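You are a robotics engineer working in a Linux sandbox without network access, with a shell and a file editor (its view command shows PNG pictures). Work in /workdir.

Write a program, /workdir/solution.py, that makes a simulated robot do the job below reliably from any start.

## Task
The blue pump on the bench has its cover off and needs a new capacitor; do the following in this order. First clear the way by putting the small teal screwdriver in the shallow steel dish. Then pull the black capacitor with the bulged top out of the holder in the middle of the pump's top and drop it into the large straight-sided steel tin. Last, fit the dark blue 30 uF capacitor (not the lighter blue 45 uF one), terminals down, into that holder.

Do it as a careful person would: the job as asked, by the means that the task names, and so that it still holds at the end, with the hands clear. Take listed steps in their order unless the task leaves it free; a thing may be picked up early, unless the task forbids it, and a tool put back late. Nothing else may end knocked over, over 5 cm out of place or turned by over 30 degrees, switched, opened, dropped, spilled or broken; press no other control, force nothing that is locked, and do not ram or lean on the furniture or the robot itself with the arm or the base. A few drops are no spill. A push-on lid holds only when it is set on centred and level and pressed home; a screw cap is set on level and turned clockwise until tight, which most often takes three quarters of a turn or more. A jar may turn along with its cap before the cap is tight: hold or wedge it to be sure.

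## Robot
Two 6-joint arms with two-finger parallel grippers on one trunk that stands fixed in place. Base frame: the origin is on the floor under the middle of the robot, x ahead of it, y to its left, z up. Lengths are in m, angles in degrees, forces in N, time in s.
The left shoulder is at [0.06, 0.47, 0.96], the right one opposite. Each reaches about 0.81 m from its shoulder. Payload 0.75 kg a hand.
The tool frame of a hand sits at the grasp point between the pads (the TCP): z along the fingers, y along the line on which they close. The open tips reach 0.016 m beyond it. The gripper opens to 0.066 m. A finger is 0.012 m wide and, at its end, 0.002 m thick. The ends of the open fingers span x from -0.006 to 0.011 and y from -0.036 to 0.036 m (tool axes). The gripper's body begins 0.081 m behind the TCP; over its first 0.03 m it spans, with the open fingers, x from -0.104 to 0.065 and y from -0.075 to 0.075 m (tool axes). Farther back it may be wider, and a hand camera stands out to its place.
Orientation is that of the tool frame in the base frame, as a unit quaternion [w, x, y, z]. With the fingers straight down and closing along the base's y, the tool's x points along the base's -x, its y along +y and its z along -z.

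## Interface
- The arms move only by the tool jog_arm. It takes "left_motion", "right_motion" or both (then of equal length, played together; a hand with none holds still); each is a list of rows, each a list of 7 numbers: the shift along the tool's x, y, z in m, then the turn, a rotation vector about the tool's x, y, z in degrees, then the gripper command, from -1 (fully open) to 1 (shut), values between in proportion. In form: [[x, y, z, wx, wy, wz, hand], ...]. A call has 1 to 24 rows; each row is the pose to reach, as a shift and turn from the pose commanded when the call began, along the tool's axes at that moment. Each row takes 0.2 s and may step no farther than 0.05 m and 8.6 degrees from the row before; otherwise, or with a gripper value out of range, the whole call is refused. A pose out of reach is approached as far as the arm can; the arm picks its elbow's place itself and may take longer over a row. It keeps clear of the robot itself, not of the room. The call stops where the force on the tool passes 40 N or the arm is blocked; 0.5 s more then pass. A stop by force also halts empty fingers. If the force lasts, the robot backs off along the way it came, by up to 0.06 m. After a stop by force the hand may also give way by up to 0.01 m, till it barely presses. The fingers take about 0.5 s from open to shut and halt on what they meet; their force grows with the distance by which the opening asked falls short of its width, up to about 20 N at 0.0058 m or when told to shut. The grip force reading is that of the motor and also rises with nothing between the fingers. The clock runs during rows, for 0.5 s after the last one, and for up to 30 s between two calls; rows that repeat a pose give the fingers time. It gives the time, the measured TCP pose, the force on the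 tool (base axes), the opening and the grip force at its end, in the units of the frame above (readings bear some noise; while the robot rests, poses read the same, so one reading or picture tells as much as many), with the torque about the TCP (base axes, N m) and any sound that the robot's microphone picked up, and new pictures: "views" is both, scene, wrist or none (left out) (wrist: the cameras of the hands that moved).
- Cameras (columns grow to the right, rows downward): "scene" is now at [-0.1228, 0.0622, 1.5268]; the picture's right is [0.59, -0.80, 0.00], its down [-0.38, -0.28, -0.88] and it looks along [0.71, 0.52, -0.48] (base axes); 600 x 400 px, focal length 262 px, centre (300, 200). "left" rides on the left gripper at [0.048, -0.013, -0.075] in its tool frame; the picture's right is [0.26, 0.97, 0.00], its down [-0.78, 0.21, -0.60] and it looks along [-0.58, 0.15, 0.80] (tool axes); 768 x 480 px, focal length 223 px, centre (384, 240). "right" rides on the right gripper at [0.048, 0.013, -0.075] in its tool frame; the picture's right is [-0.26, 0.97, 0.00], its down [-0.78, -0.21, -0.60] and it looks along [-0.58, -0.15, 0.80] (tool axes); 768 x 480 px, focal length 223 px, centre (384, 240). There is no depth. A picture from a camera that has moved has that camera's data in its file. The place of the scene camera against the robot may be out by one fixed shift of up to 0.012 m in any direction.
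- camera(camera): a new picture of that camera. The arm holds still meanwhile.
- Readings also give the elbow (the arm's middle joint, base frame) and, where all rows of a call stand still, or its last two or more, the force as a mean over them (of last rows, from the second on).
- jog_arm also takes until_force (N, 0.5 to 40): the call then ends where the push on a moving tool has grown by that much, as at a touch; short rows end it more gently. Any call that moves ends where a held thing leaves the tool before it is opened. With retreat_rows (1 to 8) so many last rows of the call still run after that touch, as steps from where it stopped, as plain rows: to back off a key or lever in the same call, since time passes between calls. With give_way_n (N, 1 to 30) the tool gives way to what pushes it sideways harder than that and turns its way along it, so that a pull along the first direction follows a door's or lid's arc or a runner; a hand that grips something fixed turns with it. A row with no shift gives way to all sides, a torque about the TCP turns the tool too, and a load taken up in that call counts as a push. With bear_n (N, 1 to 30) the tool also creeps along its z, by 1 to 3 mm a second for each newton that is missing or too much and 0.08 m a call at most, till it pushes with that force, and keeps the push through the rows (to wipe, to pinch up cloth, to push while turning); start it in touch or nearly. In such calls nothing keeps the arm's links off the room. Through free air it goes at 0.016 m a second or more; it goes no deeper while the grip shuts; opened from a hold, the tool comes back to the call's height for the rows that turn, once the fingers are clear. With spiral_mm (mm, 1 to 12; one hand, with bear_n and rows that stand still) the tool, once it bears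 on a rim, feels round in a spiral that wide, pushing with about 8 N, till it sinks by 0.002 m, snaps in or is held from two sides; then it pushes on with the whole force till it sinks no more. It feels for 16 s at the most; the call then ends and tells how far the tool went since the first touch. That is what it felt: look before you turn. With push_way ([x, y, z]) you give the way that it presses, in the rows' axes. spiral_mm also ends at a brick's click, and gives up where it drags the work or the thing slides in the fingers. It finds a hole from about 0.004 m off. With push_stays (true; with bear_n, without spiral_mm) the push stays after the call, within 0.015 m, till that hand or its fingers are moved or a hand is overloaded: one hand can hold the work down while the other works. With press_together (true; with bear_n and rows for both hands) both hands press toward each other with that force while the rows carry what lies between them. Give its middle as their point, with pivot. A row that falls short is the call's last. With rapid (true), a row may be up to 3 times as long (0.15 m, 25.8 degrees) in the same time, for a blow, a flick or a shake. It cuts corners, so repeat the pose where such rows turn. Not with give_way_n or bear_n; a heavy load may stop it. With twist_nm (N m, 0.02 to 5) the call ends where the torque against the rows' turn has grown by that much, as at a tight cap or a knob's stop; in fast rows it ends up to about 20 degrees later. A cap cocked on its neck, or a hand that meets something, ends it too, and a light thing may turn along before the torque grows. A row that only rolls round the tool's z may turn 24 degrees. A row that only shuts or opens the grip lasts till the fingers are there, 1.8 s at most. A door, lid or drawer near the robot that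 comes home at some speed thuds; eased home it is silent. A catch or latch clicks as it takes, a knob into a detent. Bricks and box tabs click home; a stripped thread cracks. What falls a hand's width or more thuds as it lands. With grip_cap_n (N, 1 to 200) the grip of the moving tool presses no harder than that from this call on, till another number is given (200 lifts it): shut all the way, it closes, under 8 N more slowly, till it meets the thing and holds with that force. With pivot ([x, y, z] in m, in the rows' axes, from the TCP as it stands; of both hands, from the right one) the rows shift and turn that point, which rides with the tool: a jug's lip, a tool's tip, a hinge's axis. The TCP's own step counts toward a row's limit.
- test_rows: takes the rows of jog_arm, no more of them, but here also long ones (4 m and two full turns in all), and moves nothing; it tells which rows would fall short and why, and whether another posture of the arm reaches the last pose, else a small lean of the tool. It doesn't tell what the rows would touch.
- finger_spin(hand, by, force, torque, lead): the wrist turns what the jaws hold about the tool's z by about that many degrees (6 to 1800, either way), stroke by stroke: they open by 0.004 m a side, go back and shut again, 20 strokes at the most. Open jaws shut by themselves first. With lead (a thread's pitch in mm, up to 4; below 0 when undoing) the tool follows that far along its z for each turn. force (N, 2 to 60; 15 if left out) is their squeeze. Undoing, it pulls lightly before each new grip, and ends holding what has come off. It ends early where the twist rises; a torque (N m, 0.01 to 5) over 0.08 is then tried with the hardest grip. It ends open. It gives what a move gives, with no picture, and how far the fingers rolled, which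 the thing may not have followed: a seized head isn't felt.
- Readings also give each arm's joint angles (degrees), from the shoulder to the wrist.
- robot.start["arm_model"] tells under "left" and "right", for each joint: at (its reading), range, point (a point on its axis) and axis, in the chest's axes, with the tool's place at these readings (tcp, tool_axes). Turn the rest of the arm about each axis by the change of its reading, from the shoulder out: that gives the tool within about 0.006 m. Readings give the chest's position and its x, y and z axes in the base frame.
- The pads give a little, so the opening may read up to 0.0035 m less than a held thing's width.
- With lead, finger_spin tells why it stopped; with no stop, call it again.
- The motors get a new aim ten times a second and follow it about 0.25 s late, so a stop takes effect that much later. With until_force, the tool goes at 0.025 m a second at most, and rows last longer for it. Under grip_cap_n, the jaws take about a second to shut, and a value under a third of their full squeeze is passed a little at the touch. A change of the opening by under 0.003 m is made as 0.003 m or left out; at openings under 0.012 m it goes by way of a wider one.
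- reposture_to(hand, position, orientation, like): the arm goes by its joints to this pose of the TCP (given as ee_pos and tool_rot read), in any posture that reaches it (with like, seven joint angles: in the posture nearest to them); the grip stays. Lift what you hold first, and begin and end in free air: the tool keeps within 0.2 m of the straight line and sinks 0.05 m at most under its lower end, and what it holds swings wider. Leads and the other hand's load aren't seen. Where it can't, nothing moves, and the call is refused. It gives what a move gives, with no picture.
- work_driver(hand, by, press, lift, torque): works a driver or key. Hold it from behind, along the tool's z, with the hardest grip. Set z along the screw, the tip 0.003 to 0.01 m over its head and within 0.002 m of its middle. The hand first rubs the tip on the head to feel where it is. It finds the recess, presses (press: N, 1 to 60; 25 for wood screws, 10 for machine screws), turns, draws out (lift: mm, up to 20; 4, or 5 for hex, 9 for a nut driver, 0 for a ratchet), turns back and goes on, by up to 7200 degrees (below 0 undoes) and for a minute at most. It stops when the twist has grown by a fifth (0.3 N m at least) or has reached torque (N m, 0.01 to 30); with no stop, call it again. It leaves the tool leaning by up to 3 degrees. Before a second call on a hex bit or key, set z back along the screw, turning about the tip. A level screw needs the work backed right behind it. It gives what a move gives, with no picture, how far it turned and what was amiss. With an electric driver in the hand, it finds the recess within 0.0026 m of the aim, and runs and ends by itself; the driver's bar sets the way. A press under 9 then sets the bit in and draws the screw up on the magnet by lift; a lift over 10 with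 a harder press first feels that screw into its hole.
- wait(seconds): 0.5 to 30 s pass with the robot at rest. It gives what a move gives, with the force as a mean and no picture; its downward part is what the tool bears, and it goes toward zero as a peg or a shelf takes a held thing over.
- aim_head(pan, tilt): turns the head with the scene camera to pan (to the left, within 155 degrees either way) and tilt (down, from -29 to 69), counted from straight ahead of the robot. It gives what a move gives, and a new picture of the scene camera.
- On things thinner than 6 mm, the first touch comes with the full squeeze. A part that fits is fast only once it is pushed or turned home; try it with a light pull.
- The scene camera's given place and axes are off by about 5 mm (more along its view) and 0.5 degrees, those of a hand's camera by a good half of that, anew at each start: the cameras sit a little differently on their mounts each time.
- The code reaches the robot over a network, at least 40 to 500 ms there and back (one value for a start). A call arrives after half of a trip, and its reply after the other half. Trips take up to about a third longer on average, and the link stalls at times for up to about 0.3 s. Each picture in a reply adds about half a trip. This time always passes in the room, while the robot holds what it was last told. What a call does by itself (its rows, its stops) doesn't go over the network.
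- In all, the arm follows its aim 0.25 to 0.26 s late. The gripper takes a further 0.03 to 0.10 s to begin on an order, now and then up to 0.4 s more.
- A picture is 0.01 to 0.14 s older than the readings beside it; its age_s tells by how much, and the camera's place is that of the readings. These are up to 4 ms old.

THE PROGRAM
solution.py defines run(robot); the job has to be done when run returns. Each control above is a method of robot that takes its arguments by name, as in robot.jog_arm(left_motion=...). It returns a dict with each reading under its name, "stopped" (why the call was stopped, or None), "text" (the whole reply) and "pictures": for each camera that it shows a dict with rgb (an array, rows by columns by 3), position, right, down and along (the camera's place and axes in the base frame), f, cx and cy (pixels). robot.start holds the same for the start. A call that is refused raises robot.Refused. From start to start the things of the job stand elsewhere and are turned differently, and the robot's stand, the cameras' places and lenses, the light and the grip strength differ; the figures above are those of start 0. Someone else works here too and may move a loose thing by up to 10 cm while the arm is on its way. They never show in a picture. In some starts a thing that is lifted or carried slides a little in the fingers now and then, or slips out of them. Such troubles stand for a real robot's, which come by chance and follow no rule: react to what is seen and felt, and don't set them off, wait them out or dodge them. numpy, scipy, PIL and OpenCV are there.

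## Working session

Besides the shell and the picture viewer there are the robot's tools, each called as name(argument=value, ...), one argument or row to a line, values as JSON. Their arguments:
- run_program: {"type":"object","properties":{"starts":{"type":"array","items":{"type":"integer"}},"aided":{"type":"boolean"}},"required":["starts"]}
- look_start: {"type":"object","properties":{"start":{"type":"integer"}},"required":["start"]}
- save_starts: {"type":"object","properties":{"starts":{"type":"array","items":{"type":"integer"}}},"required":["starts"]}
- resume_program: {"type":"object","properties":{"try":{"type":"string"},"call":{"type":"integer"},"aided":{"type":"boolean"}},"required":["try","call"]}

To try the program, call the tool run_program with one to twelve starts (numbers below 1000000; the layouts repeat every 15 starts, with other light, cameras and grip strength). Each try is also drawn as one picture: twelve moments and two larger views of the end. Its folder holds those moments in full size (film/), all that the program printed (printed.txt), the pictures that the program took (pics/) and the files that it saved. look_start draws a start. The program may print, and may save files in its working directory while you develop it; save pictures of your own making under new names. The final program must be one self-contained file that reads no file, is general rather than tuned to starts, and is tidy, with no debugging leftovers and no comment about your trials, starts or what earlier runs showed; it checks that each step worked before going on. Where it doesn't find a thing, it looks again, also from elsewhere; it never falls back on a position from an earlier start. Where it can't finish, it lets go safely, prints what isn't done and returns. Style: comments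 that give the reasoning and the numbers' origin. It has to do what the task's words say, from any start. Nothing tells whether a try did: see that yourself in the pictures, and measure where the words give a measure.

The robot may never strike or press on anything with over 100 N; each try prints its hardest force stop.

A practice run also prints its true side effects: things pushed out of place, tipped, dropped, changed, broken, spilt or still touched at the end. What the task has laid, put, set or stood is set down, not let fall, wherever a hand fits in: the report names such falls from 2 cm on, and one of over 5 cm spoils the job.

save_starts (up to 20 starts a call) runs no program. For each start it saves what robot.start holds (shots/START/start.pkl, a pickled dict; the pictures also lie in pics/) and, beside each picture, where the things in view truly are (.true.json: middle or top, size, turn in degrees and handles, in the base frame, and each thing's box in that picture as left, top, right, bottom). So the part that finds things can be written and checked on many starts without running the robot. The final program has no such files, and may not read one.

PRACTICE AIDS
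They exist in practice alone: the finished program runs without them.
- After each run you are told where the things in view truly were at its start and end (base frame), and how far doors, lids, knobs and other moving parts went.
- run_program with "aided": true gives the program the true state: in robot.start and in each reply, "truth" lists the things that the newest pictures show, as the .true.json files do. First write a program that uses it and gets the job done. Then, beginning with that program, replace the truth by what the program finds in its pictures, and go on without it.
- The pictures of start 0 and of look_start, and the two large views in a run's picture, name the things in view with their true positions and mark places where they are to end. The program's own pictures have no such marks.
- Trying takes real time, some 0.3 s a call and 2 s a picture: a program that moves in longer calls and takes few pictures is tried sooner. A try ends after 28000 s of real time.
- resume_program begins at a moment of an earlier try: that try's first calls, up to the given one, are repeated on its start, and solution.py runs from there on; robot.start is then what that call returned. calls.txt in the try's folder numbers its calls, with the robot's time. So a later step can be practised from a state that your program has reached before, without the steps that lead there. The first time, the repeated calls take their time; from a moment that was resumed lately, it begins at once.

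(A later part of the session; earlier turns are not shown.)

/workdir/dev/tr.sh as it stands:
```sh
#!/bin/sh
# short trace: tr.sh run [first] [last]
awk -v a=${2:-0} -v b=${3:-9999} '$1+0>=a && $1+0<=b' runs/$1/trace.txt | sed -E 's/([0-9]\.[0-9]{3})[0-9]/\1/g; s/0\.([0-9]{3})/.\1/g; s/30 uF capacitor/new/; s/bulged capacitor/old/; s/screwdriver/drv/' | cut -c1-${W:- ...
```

```bash
cd /workdir && ls && wc -l parts/*.py && W=170 dev/tr.sh 034_start222 | head -150
```

```text
dev
ov.py
parts
parts_v1
parts_v2
parts_v3
parts_v4
parts_v5
parts_v6
parts_v7
parts_v8
parts_v9
pics
runs
sets
shots
solution.py
start0
   37 parts/00_head.py
   68 parts/10_geom.py
  250 parts/20_arm.py
  120 parts/30_plan.py
  191 parts/40_view.py
  368 parts/50_find.py
  154 parts/60_moves.py
  718 parts/70_job.py
 1906 total
1 pump (0.80 [.470 .170 1.093] [.000 .000 1.000])
2 survey dish (0.61 [.397 -.057 .822] [.000 .000 1.000])
2 survey tin (0.80 [.415 -.227 .880] [.000 .000 1.000])
2 new ((0.92 [.567 -.015 .800] [.997 -.069 .000]) (0.88 [.543 -.013 .821] [.000 .000 1.000]) (0.45 [.571 -.014 .800] [.978 -.207 .000]) (0.42 [.547 -.013 .821] [.000 .000
5 deck 0.41 [.506 .176 1.108] [.011 -.112 .993] [.000 .000 .000 .000 .000 .000]
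5 deck 0.75 [.521 .179 1.090] [.002 -.038 .999] [.000 .000 .000 .000 .000 .000]
5 drv ((0.85 [.497 .119 1.099] [1.000 .000 .000]) (0.48 [.504 .120 1.099] [.961 -.275 .000]) (0.31 [.544 .081 1.099] [.694 .719 .000]) (0.24 [.543 .082 1.099] [-.559 .829
5 drv 4 (0.85 [.497 .119 1.099] [1.000 .000 .000])
10 deck 0.78 [.521 .167 1.092] [-.004 .013 .999] [-.006 -.016 -.116 -.885 -1.060 -1.188]
10 plan 2.33 1.97 0.36 left 136.00 0.00  True [.397 -.057 .792] 0.00 -78.00
15 deck 0.84 [.519 .170 1.091] [.000 -.010 .999] [-.005 -.028 -.267 -.849 -.723 -.924]
15 drv ((0.85 [.496 .123 1.099] [1.000 .000 .000]) (0.49 [.503 .124 1.099] [.997 .069 .000]))
15 drv 2 (0.85 [.496 .123 1.099] [1.000 .000 .000])
15 plan 2.09 1.74 0.36 left 136.00 0.00  True [.397 -.057 .792] 0.00 -78.00
17 deck 0.90 [.519 .171 1.096] [-.003 -.002 1.000] [-.001 -.308 -.005 -.578 -.750 -1.429]
17 drv ((0.88 [.494 .120 1.099] [1.000 .000 .000]) (0.51 [.502 .120 1.099] [1.000 .000 .000]))
17 drv 2 (0.88 [.494 .120 1.099] [1.000 .000 .000])
20 deck 0.91 [.520 .169 1.093] [.003 .004 1.000] [.011 -.467 .626 -1.032 -1.407 -1.334]
20 drv ((0.90 [.495 .120 1.099] [1.000 .000 .000]) (0.64 [.499 .120 1.099] [.997 -.069 .000]))
20 drv 2 (0.90 [.495 .120 1.099] [1.000 .000 .000])
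25 slid 0.00
25 plan 0.49 None 0.49 left 136.00 0.00  True [.397 -.057 .792] 0.00 -36.00
28 dish 0.45 0.61 [.392 -.057 .828]
28 plan 0.43 None 0.43 left 136.00 0.00  True [.392 -.058 .792] 0.00 -42.00
30 dish 0.40 0.76 [.392 -.057 .826]
37 dish 0.64 0.62 [.392 -.057 .826]
37 dish 0.62 0.62 [.392 -.056 .826]
37 in vessel drv 1.52
37 plan 3.71 0.78 2.93 left 36.00 0.00  True [.415 -.227 .785] 0.05 -72.00
43 deck 0.75 [.519 .167 1.090] [.001 .005 1.000] [.017 -.303 .697 -.996 -1.378 -1.325]
43 holder old 0.95 [.000 .000 -.003] [-.000 -.007 1.000]
43 plan 3.51 0.61 2.90 left 36.00 0.00  True [.415 -.227 .785] 0.05 -72.00
47 deck 0.82 [.521 .167 1.093] [-.003 .001 1.000] [.037 -.217 .375 -.976 -1.525 -1.168]
47 holder old 0.94 [.000 .000 -.003] [.001 -.015 .999]
49 deck 0.83 [.521 .167 1.093] [-.001 -.000 1.000] [.044 -.177 .408 -.924 -1.523 -1.197]
49 holder old 0.92 [-.000 .001 -.003] [.010 -.021 .999]
54 load 0.54 [-.018 .000 .016] [.822 -.003 -.569]
54 slid -4.41
55 plan 3.69 None 3.69 left 34.70 0.00  True [.415 -.227 .785] 0.05 -71.86
57 trouble the left arm was stopped: FAULT
63 tin 0.56 1.00 [.427 -.235 .867]
63 in vessel old 0.44
63 plan 1.98 1.75 0.23 left 40.00 0.00  True [.521 .168 1.049] 0.00 -60.00
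70 new ((0.90 [.540 -.018 .821] [.000 .000 1.000]) (0.73 [.557 -.021 .800] [.990 -.139 .000]) (0.49 [.537 -.017 .821] [.000 .000 1.000]) (0.46 [.553 -.023 .800] [.829 .55
70 new 27 (0.81 [.543 -.018 .820] [.002 .012 .999])
70 plan 1.63 1.26 0.37 left 44.00 0.00  True [.521 .168 1.049] 0.00 -54.00
72 new ((0.91 [.541 -.018 .821] [.000 .000 1.000]) (0.71 [.543 -.019 .821] [.000 .000 1.000]) (0.71 [.555 -.023 .800] [.961 -.275 .000]) (0.56 [.556 -.029 .800] [.788 .61
72 new 27 (0.76 [.544 -.018 .820] [-.008 .001 1.000])
74 new ((0.83 [.539 -.017 .821] [.000 .000 1.000]) (0.81 [.542 -.018 .821] [.000 .000 1.000]) (0.67 [.551 -.026 .800] [.961 -.275 .000]) (0.62 [.557 -.032 .800] [.374 .92
74 new 25 (0.81 [.543 -.018 .820] [.004 .001 1.000])
80 load 0.87 [-.020 .000 .023] [.723 .011 -.690]
80 slid 0.78
80 plan 0.62 None 0.62 left 43.68 0.00  True [.521 .168 1.049] 0.00 -18.65
84 load 0.84 [-.021 -.000 .023] [.741 .018 -.671]
84 deck 0.86 [.521 .169 1.097] [.001 -.002 1.000] [.050 -.208 .431 -.808 -1.496 -1.211]
84 plan 0.46 None 0.46 left 42.16 0.00  True [.519 .169 1.049] 0.00 -18.95
86 load 0.75 [-.020 -.000 .023] [.735 .012 -.677]
86 deck 0.90 [.520 .169 1.090] [.007 -.001 1.000] [.069 -.132 .800 -1.026 -1.216 -1.235]
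91 load 0.95 [-.019 .001 .027] [.668 -.036 -.743]
91 deck 0.92 [.521 .168 1.092] [.004 -.001 1.000] [.055 -.086 .456 -.829 -1.264 -1.331]
91 foot [6.6 -6.0 17.0] [-4.3 4.3 57.0]
93 load 0.93 [-.021 -.000 .023] [.736 .015 -.676]
93 deck 0.76 [.521 .168 1.092] [.001 -.000 1.000] [.055 -.105 .410 -.802 -1.309 -1.330]
93 foot [-6.4 4.5 11.6] [3.9 -4.3 57.0]
94 load 0.91 [-.021 -.000 .023] [.737 .010 -.675]
94 deck 0.76 [.521 .168 1.092] [.001 -.000 1.000] [.053 -.141 .391 -.770 -1.348 -1.328]
94 foot [-6.6 4.1 11.8] [4.0 -4.1 57.0]
96 load 0.80 [-.020 -.000 .023] [.738 .012 -.673]
96 deck 0.87 [.521 .168 1.094] [.005 -.003 1.000] [.052 -.145 .381 -.778 -1.362 -1.330]
96 foot [0.9 0.3 6.6] [3.2 -1.5 57.2]
98 load 0.84 [-.020 -.000 .023] [.738 .014 -.673]
98 deck 0.86 [.521 .168 1.092] [.006 -.002 1.000] [.066 -.114 .512 -.963 -1.341 -1.278]
98 foot [0.7 0.5 5.7] [1.6 -1.3 57.3]
100 load 0.84 [-.020 -.000 .023] [.739 .012 -.673]
100 deck 0.81 [.521 .168 1.093] [.004 -.003 1.000] [.048 -.126 .439 -.831 -1.359 -1.324]
100 foot [-.030 -.055 1.764] [1.3 -0.4 57.3]
102 load 0.87 [-.019 .000 .025] [.697 -.008 -.716]
102 deck 0.80 [.521 .168 1.092] [.005 -.003 1.000] [.046 -.129 .444 -.858 -1.348 -1.319]
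102 foot [4.7 -2.3 -5.2] [-2.8 1.0 57.2]
104 load 0.99 [-.019 .001 .026] [.675 -.025 -.737]
104 deck 0.82 [.521 .169 1.092] [-.000 .001 1.000] [.034 -.141 .395 -.790 -1.353 -1.335]
104 foot [4.4 -2.6 -8.5] [-2.5 1.6 57.2]
106 load 1.00 [-.019 .000 .025] [.670 -.010 -.742]
106 deck 0.82 [.521 .168 1.092] [.001 .000 1.000] [.035 -.139 .387 -.791 -1.374 -1.337]
106 foot [-1.9 0.3 -11.4] [-0.9 -0.3 57.3]
108 load 1.00 [-.019 .000 .025] [.669 -.011 -.742]
108 deck 0.83 [.521 .169 1.093] [.000 .001 1.000] [.032 -.146 .374 -.793 -1.386 -1.332]
108 foot [-1.1 -0.2 -45.0] [-0.8 -0.3 57.3]
112 deck 0.76 [.521 .169 1.090] [-.010 -.007 .999] [.024 -.148 .377 -.827 -1.395 -1.314]
112 holder new 0.81 [-.002 .001 .001] [-.002 .007 1.000]
cpu 24
```

```bash
cd /workdir && cat parts/70_job.py
```

```text
# ---------------------------------------------------------------- knowing what is where

# To a hand that is 6 degrees off, things may seem this much too high or too low.
LIFTS = np.arange(-0.03, 0.031, 0.0075).reshape(3, 3)


class Scene:
    """All that is known of the bench, and how pictures keep it up to date. What has no known
    place, or has lost it, is None."""

    def __init__(self, robot):
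        self.robot = robot
        self.arms = [Arm(robot, "left"), Arm(robot, "right")]
        for arm in self.arms:
            locate_camera(View(robot.start["pictures"][arm.side]), arm)
        self.dish = Vessel("dish", DISH_RINGS, DISH_RINGS, DISH_R, DISH_TOP, DISH_FLOOR)
        self.tin = Vessel("tin", TIN_RINGS, FAR_TIN_RINGS, TIN_R, TIN_TOP, TIN_FLOOR)
        self.driver = Thing("screwdriver", 0.0068, 0.0245, HANDLE, teal, "teal", 0.06, 55 * DEG, self.dish, blade=0.040)
        self.old = Thing("bulged capacitor", 0.020, 0.0405, BULGED, black, "dark", 0.2, 35 * DEG, self.tin)
        self.new = Thing("30 uF capacitor", 0.020, 0.0412, SLEEVE, navy, "navy", 0.08, 26 * DEG)
        self.vessels, self.things = (self.dish, self.tin), (self.driver, self.old, self.new)
        self.deck = self.yaw = None
        self.held = self.grip = None

    def note(self, *a):
        pass

    def room(self, without=None):
        """The bench is taken to be free for 0.27 m beside the pump and the vessels, and for
        0.07 m behind the job's things."""
        posts = pump_posts(self.deck, self.yaw or 0.0) + [post(arm.shoulder, 0.08, 1.0) for arm in self.arms]
        back, side = level(self.yaw or 0.0), level((self.yaw or 0.0) + np.pi / 2)
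        large, front = [self.deck], self.deck @ back - 0.17
        for vessel in self.known_vessels():
            posts += [post(vessel.at, vessel.radius, vessel.top, hollow=True),
                      post(vessel.at, vessel.radius, vessel.floor - 0.004)]
            large.append(vessel.at)
            front = min(front, vessel.at @ back - vessel.radius)
        for thing in self.things:
            if thing.pose and thing not in (self.held, without):
                posts += [post(s, s[3], s[2] + s[3] + 0.009 * (thing is self.old) * thing.pose.axis[2])
                          for s in thing.spheres(thing.pose.at, thing.pose.axis)]
        small = [thing.pose.at for thing in self.things if thing.pose]
        return Room(np.array(posts), back, side, min(large @ side) - 0.27, max(large @ side) + 0.27,
                    front, max((large + small + [self.deck + 0.05 * back]) @ back) + 0.07)

    def shape(self, arm):
        if self.held and self.grip.arm is arm:
            return np.vstack([arm.hand(arm.width), self.held.spheres(self.grip.at, self.grip.axis)])
        return arm.hand(max(arm.width, arm.opening))

    def known_vessels(self):
        return [vessel for vessel in self.vessels if vessel.at is not None]

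    def vessel_under(self, at):
        return next((v for v in self.known_vessels() if apart(at, v.at) < v.radius - 0.01), None)

    def level_under(self, at):
        vessel = self.vessel_under(at)
        return vessel.floor if vessel else DECK if apart(at, self.deck) < FLANGE_R + 0.015 else BENCH

    def on_pump(self, thing):
        return thing is not self.held and thing.pose is not None and thing.pose.at[2] > PIPE_TOP

    def in_holder(self, thing):
        return self.on_pump(thing) and thing.pose.axis[2] > 0.9 and apart(thing.pose.at, self.deck) < 0.008

    def is_home(self, thing):
        if thing.vessel:
            return self.vessel_under(thing.pose.at) is thing.vessel
        return self.in_holder(thing) and thing.pose.at[2] - thing.half < DECK - HOLDER_DEPTH + 0.005

    def reachable(self, at):
        return (np.minimum(*(apart(at, arm.shoulder) for arm in self.arms)) < 0.82) & (at[..., 0] > 0) & ~over_table(at)

    def plausible(self, item, at):
        """A place is ruled out once two close looks have found nothing there."""
        return self.reachable(at) & (sum(apart(at, doubt) < 0.05 for doubt in item.doubts) < 2)

    # -- pictures

    def head_view(self, pan, tilt):
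        reply = self.robot.aim_head(pan=float(np.clip(pan / DEG, -150, 150)), tilt=float(min(tilt / DEG, 68)))
        blockers = []
        for arm in self.arms:
            elbow = arm.frames(arm.q)[0]
            blockers += [arm.body(arm.q, self.shape(arm)) + [0, 0, 0, 0.014], beads(arm.shoulder, elbow, 0.045, 8),
                         beads(elbow, elbow, 0.08, 1),
                         beads(arm.shoulder, arm.shoulder - 0.1 * UP, 0.1, 2)]
        return View(reply["pictures"]["scene"], np.vstack(blockers))

    def hand_view(self, arm):
        """A picture of a hand's camera. A load is measured in it, and then left out of it."""
        view = View(self.robot.camera(camera=arm.side)["pictures"][arm.side], arm=arm)
        locate_camera(view, arm)
        view.ride()
        view.hide(arm.blockers())
        if self.held and self.grip.arm is arm:
            self.see_load(view)
        return view

    def learn(self, view, pose, height, noise):
        """A thing at a known height tells how the hand is off. Returns its place as seen with
        that correction."""
        arm, pixel = view.arm, view.project(pose.at)
        arm.calibrate((pose.at - arm.p) @ arm.R, pose.axis @ arm.R, height, noise)
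        view.ride()
        return view.on_level(pixel, height)

    def load(self):
        arm = self.grip.arm
        return Pose(arm.p + arm.R @ self.grip.at, arm.R @ self.grip.axis)

    def see_load(self, view):
        """A capacitor may have slid down or swung in the fingers; it stays nearly square to them."""
        thing, arm, pose = self.held, view.arm, self.load()
        if arm.shut:
            raise Trouble(f"the {thing.name} has slipped out")
        floor = DECK if apart(pose.at, self.deck) < 0.01 else 0
        if not thing.blade:
            square = arm.R @ unit(self.grip.axis * [1, 0, 1])
            guesses = [pose] * (thing is self.new) + [Pose(pose.at - slide * UP, square) for slide in (0, 0.012, 0.025)]
            seen = (fit_held(view, thing, guesses) if thing is self.new and pose.at[2] - thing.half > floor - 0.003
                    else snap_thing(view, thing, guesses, 2 * DEG, floor))
            self.note("load", seen.fit, (seen.at - arm.p) @ arm.R, seen.axis @ arm.R)
            if seen.fit > 0.45:
                pose, self.grip = seen, Grip(arm, (seen.at - arm.p) @ arm.R, seen.axis @ arm.R)
        view.cover(hull_of(thing, pose, floor))

    def see_deck(self, view):
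        """Where a load hides the far half of the rings, their tilt is better known than seen."""
        sway, tilt_noise = (0.5 * DEG, 3 * DEG) if self.held and self.held.radius > 0.01 else (2 * DEG, 0.5 * DEG)
        for half in (0.03, 0.13):
            guesses = [find_rings(view, DECK_RINGS, self.deck, half, lifts) for lifts in LIFTS]
            deck, clear = snap_rings(view, DECK_RINGS, [Pose(self.deck, UP), *guesses], sway), view.clear
            for thing in filter(self.on_pump, self.things):
                view.cover(hull_of(thing, thing.pose, DECK) + deck.at - self.deck)
            deck, view.clear = snap_rings(view, DECK_RINGS, [deck], sway), clear
            self.note("deck", deck.fit, deck.at, deck.axis, view.arm.offsets / DEG)
            if deck.fit > 0.55:
                break
        else:
            raise Trouble("the pump's top is not seen")
        shift = self.learn(view, deck, DECK, (0.002, 0.0002, tilt_noise)) - self.deck
        for thing in filter(self.on_pump, self.things):
            thing.pose = Pose(thing.pose.at + shift, thing.pose.axis)
        self.deck = self.deck + shift

    def vote_vessel(self, view, vessel, rings, around, half, lifts):
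        others = [v.at for v in self.known_vessels() if v is not vessel] + [self.deck]
        return find_rings(view, rings, at_height(around, vessel.top), half, lifts,
                          lambda at: self.plausible(vessel, at) & np.all([apart(at, o) > 0.11 for o in others], 0))

    def spot_vessel(self, view, vessel):
        """It is first sought where it was, as the fingers may half hide it. It may have been
        moved by 0.1 m. True fits meet 0.6 or more of the rings, false ones under 0.3."""
        for half in (0.04, 0.13):
            rough = self.vote_vessel(view, vessel, vessel.rings, vessel.at, half, LIFTS.ravel()[1:-1])
            fine = snap_rings(view, vessel.rings, [Pose(vessel.at, UP), rough], 1 * DEG)
            self.note(vessel.name, rough.fit, fine.fit, fine.at)
            if fine.fit > 0.5:
                vessel.at, vessel.doubts = self.learn(view, fine, vessel.top, (9, 0.004, 4 * DEG)), []
                return True
        return False

    def see_vessel(self, view, vessel):
        if not self.spot_vessel(view, vessel):
            vessel.doubts.append(vessel.at)
            vessel.at = None
            raise Trouble(f"the {vessel.name} is not where it was")

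    def spot_in_holder(self, view, thing):
        guesses = [thing.resting(self.deck - depth * UP, UP) for depth in (HOLDER_DEPTH, 0.025, 0.005)]
        pose = snap_thing(view, thing, guesses, 2 * DEG, DECK + 0.003)
        self.note("holder", thing.name, pose.fit, pose.at - self.deck, pose.axis)
        depth = DECK + thing.half - pose.at[2]
        if pose.fit > 0.45 and apart(pose.at, self.deck) < 0.012 and 0 < depth < HOLDER_DEPTH + 0.008:
            axis = UP * np.sign(top_way(view, pose, UP).axis[2]) if thing is self.new else UP
            return Pose(self.deck + (thing.half - min(depth, HOLDER_DEPTH)) * UP, axis)
        return None

    def spot_in_vessel(self, view, thing):
        """There it may lean any way and be half hidden, so it is only asked that a seventh of its
        side's worth of its colour shows in the vessel's mouth, seen from 35 degrees above or more."""
        vessel = thing.vessel
        if (vessel.at is None or not 0.7 * apart(view.eye, vessel.at) < view.eye[2] - vessel.top < 0.25
                or view.shows(circle(vessel.at, UP, vessel.radius)[0]).mean() < 0.4 or not self.spot_vessel(view, vessel)):
            return None
        floor = at_height(vessel.at, vessel.floor)
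        mouth = view.mask(view.project(circle(vessel.at, UP, vessel.radius - 0.008)[0]))
        side = 4 * thing.radius * thing.half * (view.f / np.linalg.norm(floor + thing.radius * UP - view.eye)) ** 2
        share = (thing.colour(view) & mouth & view.clear).sum() / side
        self.note("in vessel", thing.name, share)
        return thing.resting(floor, level(self.yaw) if thing.blade else UP) if share > 1 / 7 else None

    def least_fit(self, thing, at):
        """True sightings fit by 0.6 or more. But the black capacitor mirrors what is round it, most
        of all steel, and the thin handle may have rolled half out of sight behind a vessel."""
        if thing is self.old:
            return 0.42 if self.vessel_under(at) else 0.55
        return 0.33 if thing.blade and any(apart(at, v.at) < v.radius + 0.015 for v in self.known_vessels()) else 0.6

    def spot_resting(self, view, thing, around, half, levels):
        """The best pose of a thing that stands or lies near `around` on one of the levels."""
        def likely(pose):
            # The spares stand 0.18 m farther back than the pump. There, a grey one passes for black
            # and a light blue one for teal.
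            spare = thing.vessel and (pose.at - self.deck) @ room.back > 0.14
            resting = abs(pose.at[2] - thing.height(pose.axis) - self.level_under(pose.at)) < 0.03
            return resting and not spare and self.plausible(thing, pose.at) and (not view.arm or room.on_bench(pose.at))

        room = self.room()
        find, fit = (find_black, fit_black) if thing is self.old else (find_thing, fit_capacitor)
        poses = [pose for z in levels for pose in find(view, thing, at_height(around, z), half)
                 if self.level_under(pose.at) == z and likely(pose)]
        poses = sorted(poses, key=lambda pose: 0.4 * apart(pose.at, around) - pose.fit)[:4]
        self.note(thing.name, poses)
        if not view.arm:
            # From as far as the head, standing and lying look alike.
            return next((pose for pose in poses if not pose.lies and pose.fit > 0.4), None)
        if not thing.blade:
            poses = list(filter(likely, fit(view, thing, poses + [thing.pose] * bool(thing.pose))))
        pose = max(poses, key=lambda pose: pose.fit, default=None)
        self.note(thing.name, len(poses), pose)
        if pose is None or pose.fit < self.least_fit(thing, pose.at):
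            return None
        if thing.blade:
            return Pose(pose.at, blade_way(view, pose))
        before = thing.pose.axis + 0.5 * UP if thing.pose else UP
        if thing is self.new:
            pose = top_way(view, pose, before)
        elif pose.lies and pose.axis @ before < 0:
            # It does not matter which end of the old one is which, as long as that stays the same.
            pose.axis = -pose.axis
        axis = unit(pose.axis * ([1, 1, 0] if pose.lies else UP))
        # A first sighting is not sure enough to correct the hand by.
        noise = (9, 0.002, 9 if pose.fallen else 1.5 * DEG) if thing.pose and pose.fit > 0.7 else (9, 9, 9)
        return Pose(self.learn(view, pose, self.level_under(pose.at) + thing.height(axis), noise), axis)

    def spot(self, view, thing, around, half, with_pump):
        """Where a hand's picture shows a thing; None if it does not."""
        if with_pump:
            top = copy(view)
            if thing is self.old:
                # The flange is as black as it is.
                flange = [circle(self.deck - depth * UP, UP, FLANGE_R + 0.003)[0] for depth in (0, 0.012)]
                top.cover(np.vstack(flange), circle(self.deck, UP, DECK_R - 0.002)[0])
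            pose = (not thing.blade and self.spot_in_holder(view, thing)) or self.spot_resting(top, thing, around, half, [DECK])
            if pose:
                return pose
        view = copy(view)
        for *at, radius, top, foot, _ in pump_posts(self.deck, self.yaw or 0.0):
            view.cover(np.vstack([circle(at_height(at, z), UP, radius + 0.003)[0] for z in (max(foot, BENCH + 0.08), top)]))
        return (thing.vessel and self.spot_in_vessel(view, thing)
                or self.spot_resting(view, thing, around, half, [DISH_FLOOR, TIN_FLOOR, BENCH]))

    def see_thing(self, arm, thing, half):
        """A close look at a thing, and at what it is on or in."""
        view, with_pump, vessel = self.hand_view(arm), self.on_pump(thing), self.vessel_under(thing.pose.at)
        if with_pump:
            self.see_deck(view)
        elif vessel:
            self.see_vessel(view, vessel)
        pose = self.spot(view, thing, thing.pose.at, half, with_pump)
        if pose is None:
            self.doubt(thing)
            raise Trouble(f"the {thing.name} is not where it was")
        thing.pose = pose
< truncated lines 271-416 >
... * (pose.lies and not thing.blade)))

    def goal_of(self, thing):
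        if thing is self.new:
            site = Site(self.deck - HOLDER_DEPTH * UP, upright(), HOLDER_DEPTH + 0.015, 50 * DEG, True)
        else:
            leans = (0, -15, 15, -45, 45, -90, 90, -135, 135, 180)
            ways = lying(YAWS, tilts=TILTS) if thing.blade else upright(leans, (0.015, 0.03, 0.05, 0.10))
            vessel = thing.vessel
            site = Site(at_height(vessel.at, vessel.floor), ways, vessel.top + 0.025 - vessel.floor, 110 * DEG, True)
        return self.varied(site)

    def askew(self):
        """Whether the new capacitor was picked up over 7 degrees off square, which spreads the fingers
        by 2 mm. It may snap square at any touch, so it is not taken to the holder like that."""
        return self.held is self.new and self.new.pose.lies and self.grip.arm.width > 0.0405

    def rests(self, thing):
        """Free places on the bench, each as a site to put a thing and one to take it again. They
        lie among the job's things, where there is sure to be bench."""
        room = self.room(without=thing)
        axes = list(level(np.arange(8) * 45 * DEG)) * thing.pose.fallen + [UP] * (not thing.blade and not self.askew())
        for at in level_grid(at_height(self.deck - 0.15 * room.side, BENCH), 0.36, 0.03).reshape(-1, 3):
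            if (room.on_bench(at, 0.085) and at @ room.back < self.deck @ room.back + 0.04
                    and room.from_posts(at + 0.02 * UP) > 0.06 and all(apart(at, other) > 0.05 for other in self.taken)):
                for axis in axes:
                    ways = upright() if axis is UP else lying([bearing(axis)], tilts=TILTS)
                    yield Site(at, ways), self.site_of(thing, thing.resting(at, axis))

    def plan(self, thing, aside=False):
        """The next grasp and where it is to lead: the goal if one grip serves both places, else a
        free spot on the bench from which one does, else one that at least suits the goal's hand or
        its hold. With `aside`, any free spot will do."""
        free, full = self.room(without=thing), self.room()
        source = None if self.held else self.site_of(thing, thing.pose)

        @cache
        def move(grip, site):
            return Move(thing, grip, site, grip.arm.q if self.held or site is source else None)

        @cache
        def hand(arm, tight):
            return arm.hand(thing.opening(tight))

        def leg(grips, start, end, bound):
            """The cheapest pair of moves with one of the grips, if it costs less than `bound`."""
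            def cost(grip):
                return sum(move(grip, site).cost for site in (start, end) if site)

            best = np.inf, None
            for grip in sorted(grips, key=cost):
                if start and cost(grip) < bound:
                    room, others = (full, free) if start is source else (free, None)
                    move(grip, start).fit(room, hand(grip.arm, grip.tight), others)
                if cost(grip) < bound:
                    blade = thing.spheres(grip.at, grip.axis)[5:] * [1, 1, 1, 0]
                    move(grip, end).fit(free, np.vstack([hand(grip.arm, False), blade]))
                if cost(grip) < bound:
                    bound, best = cost(grip), (cost(grip), (start and move(grip, start), move(grip, end)))
            return best

        def relay(onward, bound=np.inf, least=0.0):
            """The cheapest leg to a free spot, with the `onward` cost from there; that is `least` or more."""
            best = None
            for rest, again in self.rests(thing):
                cost, pair = leg(first, source, rest, bound - least)
                cost += onward(again, bound - cost) if pair else 0
                if cost < bound:
                    bound, best = cost, pair
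            return best

        grips = [grip for arm in self.arms for grip in grips_for(thing, arm)]
        first = [self.grip] if self.held else [grip for grip in grips if np.isfinite(move(grip, source).cost)]
        if aside:
            chosen = relay(lambda again, bound: 0)
        else:
            goal = self.goal_of(thing)
            cost, chosen = leg(first * (not self.askew()), source, goal, np.inf)
            if cost > RELAY:
                last = [grip for grip in grips if not grip.tight and np.isfinite(move(grip, goal).cost)]
                least = min((move(grip, goal).cost for grip in last), default=np.inf)
                chosen = relay(lambda again, bound: leg(last, again, goal, bound)[0], cost - RELAY, least) or chosen
            if not chosen:
                hands, holds = {grip.arm for grip in last}, {tuple(grip.at) for grip in last}
                handy = [grip for grip in grips if not grip.tight and (grip.arm in hands or tuple(grip.at) in holds)]
                # Putting it back where it was would lead nowhere.
                self.taken.append(thing.pose.at)
                chosen = relay(lambda again, bound: leg(handy, None, again, bound)[0])
        if not chosen:
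            if not self.held:
                self.doubt(thing)
            raise Trouble(f"no way is found to move the {thing.name}")
        take, put = chosen
        self.note("plan", 0 if aside else cost, take and take.cost, put.cost, put.grip.arm.side, put.grip.pitch / DEG, put.grip.cost, "tight" * put.grip.tight, put.site.final, put.site.spot, put.drop, bearing(put.R[:, 2]) / DEG)
        return take, put

    # -- taking

    def fetch(self, thing):
        """Look from afar, plan anew, and look twice more on the way in; then grip and lift."""
        looked = None
        for _ in range(4):
            take = self.plan(thing)[0]
            arm, grip, R = take.grip.arm, take.grip, take.R
            if arm is looked:
                break
            arm.opening = FULL_OPENING
            self.travel(arm, grip.tcp(thing.pose, R) + stand_off(R, FAR), R)
            self.see_thing(arm, thing, 0.14)
            looked = arm
        arm.opening = thing.opening()
        self.travel(arm, grip.tcp(thing.pose, R) + stand_off(R, NEAR), R)
        # Nearly shut fingers would hide the thing.
        for distance in (NEAR, 0.035 if grip.tight else 0.012):
            before = thing.pose
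            arm.settle(grip.tcp(before, R) + stand_off(R, distance), R, 0.003)
            self.see_thing(arm, thing, 0.14)
            if apart(thing.pose.at, before.at) > 0.02 or thing.pose.axis @ before.axis < 0.9:
                raise Trouble(f"the {thing.name} has moved")
        p = grip.tcp(thing.pose, R)
        if grip.tight:
            arm.grip(thing.opening(tight=True))
            arm.settle(p + stand_off(R, 0.022), R)
        if arm.settle(p + 0.004 * UP, R, 0.002):
            arm.slide(p, R)
        arm.grip(0.0)
        # A capacitor that lies 30 degrees askew spreads the fingers by 12 mm more.
        spare = 0.002 + 0.05 * grip.width
        if not -spare < arm.width - grip.width < (0.012 if thing.pose.lies and not thing.blade else spare):
            raise Trouble(f"the fingers have missed the {thing.name}")
        self.held, self.grip = thing, Grip(arm, grip.at + (p - arm.p) @ arm.R * [1, 0, 1], grip.axis)
        self.lift(thing, take.site)

    def lift(self, thing, site):
        """A capacitor that has slid down hangs by its very rim; it is set back to be taken anew."""
        arm, planned, start = self.arm, self.grip, self.arm.p
        arm.settle(start + 0.03 * UP, arm.R, 0.005)
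        self.hand_view(arm)
        slid = (arm.R @ (planned.at - self.grip.at))[2]
        self.note("slid", slid * 1000)
        if slid > 0.01:
            arm.press(2, 2)
            self.let_go(thing)
            raise Trouble(f"the {thing.name} has slid in the fingers")
        arm.settle(start + (site.lift + slid) * UP, arm.R, 0.005)

    # -- putting

    def over(self, put, height):
        """The TCP that holds the load so high over its site, by what is known now."""
        site = self.goal_of(self.held) if put.site.final else put.site
        return site.tcp(self.held, self.grip, put.R) + height * UP

    def see_site(self, site):
        view = self.hand_view(self.arm)
        if site.final and self.held.vessel:
            self.see_vessel(view, self.held.vessel)
        elif site.final:
            self.see_deck(view)
        else:
            load = self.load()
            view.hide(self.held.spheres(load.at, load.axis) + [0, 0, 0, 0.006])
            if not bare(view, site.spot):
                self.taken.append(site.spot)
                raise Trouble("the spot on the bench is not free")

    def carry(self, thing, aside=False):
        """Take the load to where the plan says, looking twice on the way in, and leave it there."""
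        arm, put = self.grip.arm, self.plan(thing, aside)[1]
        # Shut on the thin handle, the fingers hide the dish from right above it.
        vantage = stand_off(put.R, 0.08) if thing.blade else (put.site.lift + ABOVE) * UP
        self.travel(arm, self.over(put, 0) + vantage, put.R)
        self.see_site(put.site)
        if put.site.final:
            put = self.plan(thing)[1]
        before = self.over(put, put.site.lift)
        self.travel(arm, before, put.R)
        self.see_site(put.site)
        if apart(self.over(put, 0), before) > 0.025:
            raise Trouble(f"the place for the {thing.name} has moved")
        if put.site.final and thing is self.new:
            self.insert(thing, bearing(put.R[:, 2]))
        else:
            arm.settle(self.over(put, put.site.lift), put.R, 0.004)
            arm.settle(self.over(put, put.drop or 0.012), put.R, 0.003)
            if not put.drop:
                arm.press(2.4, 2)
        thing.pose = self.load()
        self.let_go(thing)
        arm.opening = FULL_OPENING
        arm.slide(arm.p + stand_off(arm.R, FAR - NEAR))
        self.see_thing(arm, thing, 0.14)

    def let_go(self, thing):
        """The fingers open only a little, as the holder or a vessel's wall may be near."""
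        self.arm.grip(thing.opening() - 0.008)
        self.held, self.grip, thing.last = None, None, self.load().at
        self.arm.settle(self.arm.p + stand_off(self.arm.R, NEAR), self.arm.R, 0.008)

    def see_foot(self):
        """The load's foot against the holder's mouth, both taken from one picture."""
        self.see_deck(self.hand_view(self.arm))
        pose = self.load()
        foot = pose.at - self.held.half * pose.axis - self.deck
        self.note("foot", foot * 1000, pose.axis / DEG)
        return foot

    def thread(self, aim_at):
        """Lower the foot into the holder by sight. That leaves 1.7 mm all round, and the foot
        drifts as it sinks, so it has to start within 0.8 mm. False if the rim stops it."""
        stalls, foot = 0, self.see_foot()
        for _ in range(18):
            if foot[2] < -0.010:
                return True
            # The rim is met 3 mm under the deck.
            entering = foot[2] < -0.005 or apart(foot, aim_at) < (0.0008 if foot[2] > 0.001 else 0.0013)
            height = foot[2] - 0.006 if entering else max(foot[2] - 0.004, 0.003)
            self.arm.nudge(self.grip.at - self.held.half * self.grip.axis, self.grip.axis,
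                           self.deck + at_height(aim_at, height))
            before, foot = foot, self.see_foot()
            stalls += entering and before[2] - foot[2] < 0.002
            if stalls == 2:
                break
        return False

    def insert(self, thing, yaw):
        """Should the rim stop the foot, the pictures are a little off: it is aimed 1.5 mm to each side in turn."""
        arm = self.arm
        for aim_at in [np.zeros(3), *0.0015 * level(yaw + np.array([0, 180, 90, 270]) * DEG)]:
            for height in (0.016, 0.009):
                R = aim(yaw, self.grip.pitch) @ self.grip.roll
                arm.settle(self.deck + (thing.half + height) * UP - R @ self.grip.at, R, 0.002)
                self.see_foot()
            if self.thread(aim_at):
                # The holder is a loose sleeve, so a light push takes it to the bottom.
                for force in (3, 7):
                    arm.press(3.6, force)
                    if self.see_foot()[2] < 0.004 - HOLDER_DEPTH:
                        break
                return
            arm.slide(arm.p + 0.018 * UP)
        raise Trouble("the capacitor does not go into the holder")

    # -- the steps

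    def recover(self, thing, trouble):
        """After a trouble: see whether the load is still there, give up one that is stuck where
        it lay, and draw back into free air."""
        arm = self.arm
        if self.held and (self.grip.arm.shut or trouble.grave and np.linalg.norm(self.load().at - thing.pose.at) < 0.015):
            self.held, self.grip, thing.last = None, None, self.load().at
            if np.linalg.norm(thing.last - thing.pose.at) > 0.09:
                thing.pose = None
        with suppress(Trouble):
            if not self.held and not arm.opening:
                arm.grip(thing.opening())
            if arm.p[2] < DECK + 0.09:
                arm.slide(arm.p + (0.05 * UP if self.held else stand_off(arm.R, NEAR)))

    def deliver(self, thing):
        """One step of the job. It only counts as done once the thing is seen in its place."""
        self.variety, thing.doubts, troubles = 0.0, [], []
        for _ in range(24):
            try:
                if self.missing():
                    self.survey()
                if not self.held and self.is_home(thing):
                    return True
                if not self.held:
                    self.fetch(thing)
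                self.carry(thing)
            except Trouble as trouble:
                print(f"Trying again, as {trouble}.")
                self.note("trouble", trouble)
                self.recover(thing, trouble)
                troubles.append(trouble)
                self.variety = min(0.15 * len(troubles), 0.6)
            if sum(trouble.grave for trouble in troubles) > 2:
                break
        return not self.held and thing.pose is not None and self.is_home(thing)

    def finish(self):
        """Set down what is still held, and take both hands away from the work."""
        thing, self.taken = self.held, []
        for _ in range(4):
            try:
                if self.held:
                    self.carry(thing, aside=True)
            except Trouble as trouble:
                self.recover(thing, trouble)
        for arm in self.arms:
            with suppress(Trouble):
                self.park(arm)


def run(robot):
    job = Job(robot)
    steps = [(job.driver, "put the screwdriver in the dish"), (job.old, "drop the bulged capacitor into the tin"),
             (job.new, "fit the 30 uF capacitor")]
    while steps and job.deliver(steps[0][0]):
        steps.pop(0)
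    job.finish()
    print("Not done: " + "; ".join(text for _, text in steps) + "." if steps else "All three steps are done.")
```

```bash
cd /workdir && sed -n 268,420p parts/70_job.py
```

```text
            self.doubt(thing)
            raise Trouble(f"the {thing.name} is not where it was")
        thing.pose = pose

    def doubt(self, thing):
        thing.doubts.append(thing.pose.at)
        thing.pose = None


# ---------------------------------------------------------------- the job

# Putting a thing down to take it anew costs as much as two joints at their limits.
RELAY = 2.5


class Job(Scene):
    def __init__(self, robot):
        super().__init__(robot)
        self.taken = []
        # After each trouble the choice among good ways gets more varied, so as not to repeat it.
        self.variety, self.random = 0.0, np.random.default_rng(0)

    # -- getting about

    def travel(self, arm, p, R):
        q = arm.solve(p, R)
        if q is None:
            raise Trouble("a pose is out of reach")
        for other in self.arms:
            if other is not arm:
                self.park(other)
        self.go(arm, q)

    def go(self, arm, goal):
        """The arm halts at each corner of its way, or it would cut them."""
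        self.arm = arm
        for q in route(arm, goal, self.room(), self.shape(arm), self.held and self.grip.arm is arm):
            arm.follow([q])

    def park(self, arm):
        if not arm.at_rest():
            self.go(arm, arm.rest())

    # -- searching

    def look_at(self, target, distance, turn_by):
        """The picture of the nearer hand, or of the one with a load, as it points at a place from
        at least that far. The place then shows above the fingers. The hand is turned aside, as
        straight ahead its roll would be at its stop. Nothing if no posture is free."""
        arm = self.grip.arm if self.held else min(self.arms, key=lambda arm: apart(arm.shoulder, target))
        arm.opening, room = 0.0 if self.held else FULL_OPENING, self.room()
        for far, pitch, way in product(distance + np.arange(0, 0.25, 0.06), np.r_[46:15:-4, 50:91:5] * DEG, (1, -1)):
            R = aim(bearing(target - arm.shoulder) + way * turn_by, pitch)
            p = target - far * R[:, 2] + 0.08 * UP
            q = arm.solve(p, R)
            if (q is not None and arm.strain(q) < 0.6 and (not self.held or p @ room.back > room.front + 0.03)
                    and room.clearances(arm.body(q, self.shape(arm))).min() > 0.04):
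                self.travel(arm, p, R)
                yield self.hand_view(arm)
                return

    def lookouts(self):
        """Pictures of the bench. What has slipped is first sought where that happened. Then come
        the head's picture, those from over the pump, and those of each stretch of the bench,
        from high up and from close by."""
        lost = [thing.last for thing in self.things if thing.pose is None and thing.last is not None]
        for at in lost:
            yield from self.look_at(at_height(at, self.level_under(at)), 0.15, 0.4)
        for arm in self.arms * (not self.held):
            self.park(arm)
        way = self.deck - 0.25 * UP - self.robot.start["pictures"]["scene"]["position"]
        yield self.head_view(bearing(way), np.arctan2(-way[2], np.hypot(*way[:2])))
        for turn_by in (0.25, -0.25, 0.6) * (not self.held):
            yield from self.look_at(self.deck, 0.1, turn_by)
        if self.yaw is None:
            return
        room = self.room()
        stretches = [at_height(along * room.side + (self.deck @ room.back - 0.05) * room.back, BENCH)
                     for along in np.linspace(room.right + 0.12, room.left - 0.12, 5)]
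        stretches.sort(key=lambda at: apart(at, [*lost, self.deck][0]))
        for (distance, turn_by), target in product(((0.15, 0.4), (0.3, -0.4)), stretches):
            yield from self.look_at(target, distance, turn_by)

    def seek_pump(self):
        """From afar, with the head turned this way and that until it shows well. An arm may hide
        it; they start above all things, and the way to their rest only leads higher."""
        for arm in self.arms:
            if not arm.at_rest():
                arm.follow([arm.rest()])
        found = []
        for pan in (self.robot.start["head pan, tilt"][0], 0, 50, -50, 100, -100):
            found.append(find_pump(self.head_view(pan * DEG, 35 * DEG), self.reachable))
            self.note("pump", found[-1])
            if found[-1].fit > 0.55:
                break
        self.deck = max(found, key=lambda pose: pose.fit).at
        self.old.pose, self.old.last = self.old.resting(self.deck - HOLDER_DEPTH * UP, UP), self.deck

    def missing(self):
        return (["pump"] * (self.yaw is None) + [v.name for v in self.vessels if v.at is None]
                + [thing.name for thing in self.things if thing.pose is None])

    def survey(self):
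        """Find all that has no known place. Small and black things are left to the hands' cameras."""
        if self.deck is None:
            self.seek_pump()
        for view in self.lookouts():
            with_pump = False
            if view.arm and view.eye[2] > DECK + 0.05:
                with suppress(Trouble):
                    self.see_deck(view)
                    with_pump = True
            if with_pump and self.yaw is None:
                self.yaw = pump_yaw(view, self.deck)
            for vessel in self.vessels:
                if vessel.at is None:
                    pose = self.vote_vessel(view, vessel, vessel.far_rings, self.deck, 0.6, (-0.01, 0, 0.01))
                    self.note("survey", vessel.name, pose)
                    vessel.at = at_height(pose.at, vessel.top) if pose.fit > 0.38 else None
            for thing in self.things:
                if thing.pose is None and view.arm:
                    thing.pose = self.spot(view, thing, self.deck if thing.last is None else thing.last, 0.7, with_pump)
                elif thing.pose is None and thing is self.new:
                    thing.pose = self.spot_resting(view, thing, self.deck, 0.55, [BENCH])
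            if not self.missing():
                return
        for item in (*self.vessels, *self.things):
            item.doubts.clear()
        raise Trouble("the search did not find the " + " and the ".join(self.missing()), grave=True)

    # -- planning

    def varied(self, site):
        site.ways[:, -1] += self.variety * self.random.random(len(site.ways))
        return site

    def site_of(self, thing, pose):
        """Where a thing is taken from. Closing fingers turn the thin handle square, but a thick
        capacitor only by some 10 degrees."""
        spot, vessel = pose.at - thing.height(pose.axis) * UP, self.vessel_under(pose.at)
        if not pose.lies:
            ways = upright([180 * pose.fallen])
        elif thing.blade:
            ways = lying([bearing(pose.axis)], np.arange(-40, 41, 5), banks=(0, -15, 15))
        else:
            ways = lying([bearing(pose.axis)], np.arange(-32, 33, 8), banks=np.arange(-36, 37, 12), ease=12)
        rim = vessel.top + 0.025 if vessel else DECK + 0.012 if spot[2] > 1.0 else 0
        return self.varied(Site(spot, ways, max(rim - spot[2], 0.03), found=pose, give=0.006 * (pose.lies and not thing.blade)))

    def goal_of(self, thing):
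        if thing is self.new:
            site = Site(self.deck - HOLDER_DEPTH * UP, upright(), HOLDER_DEPTH + 0.015, 50 * DEG, True)
```

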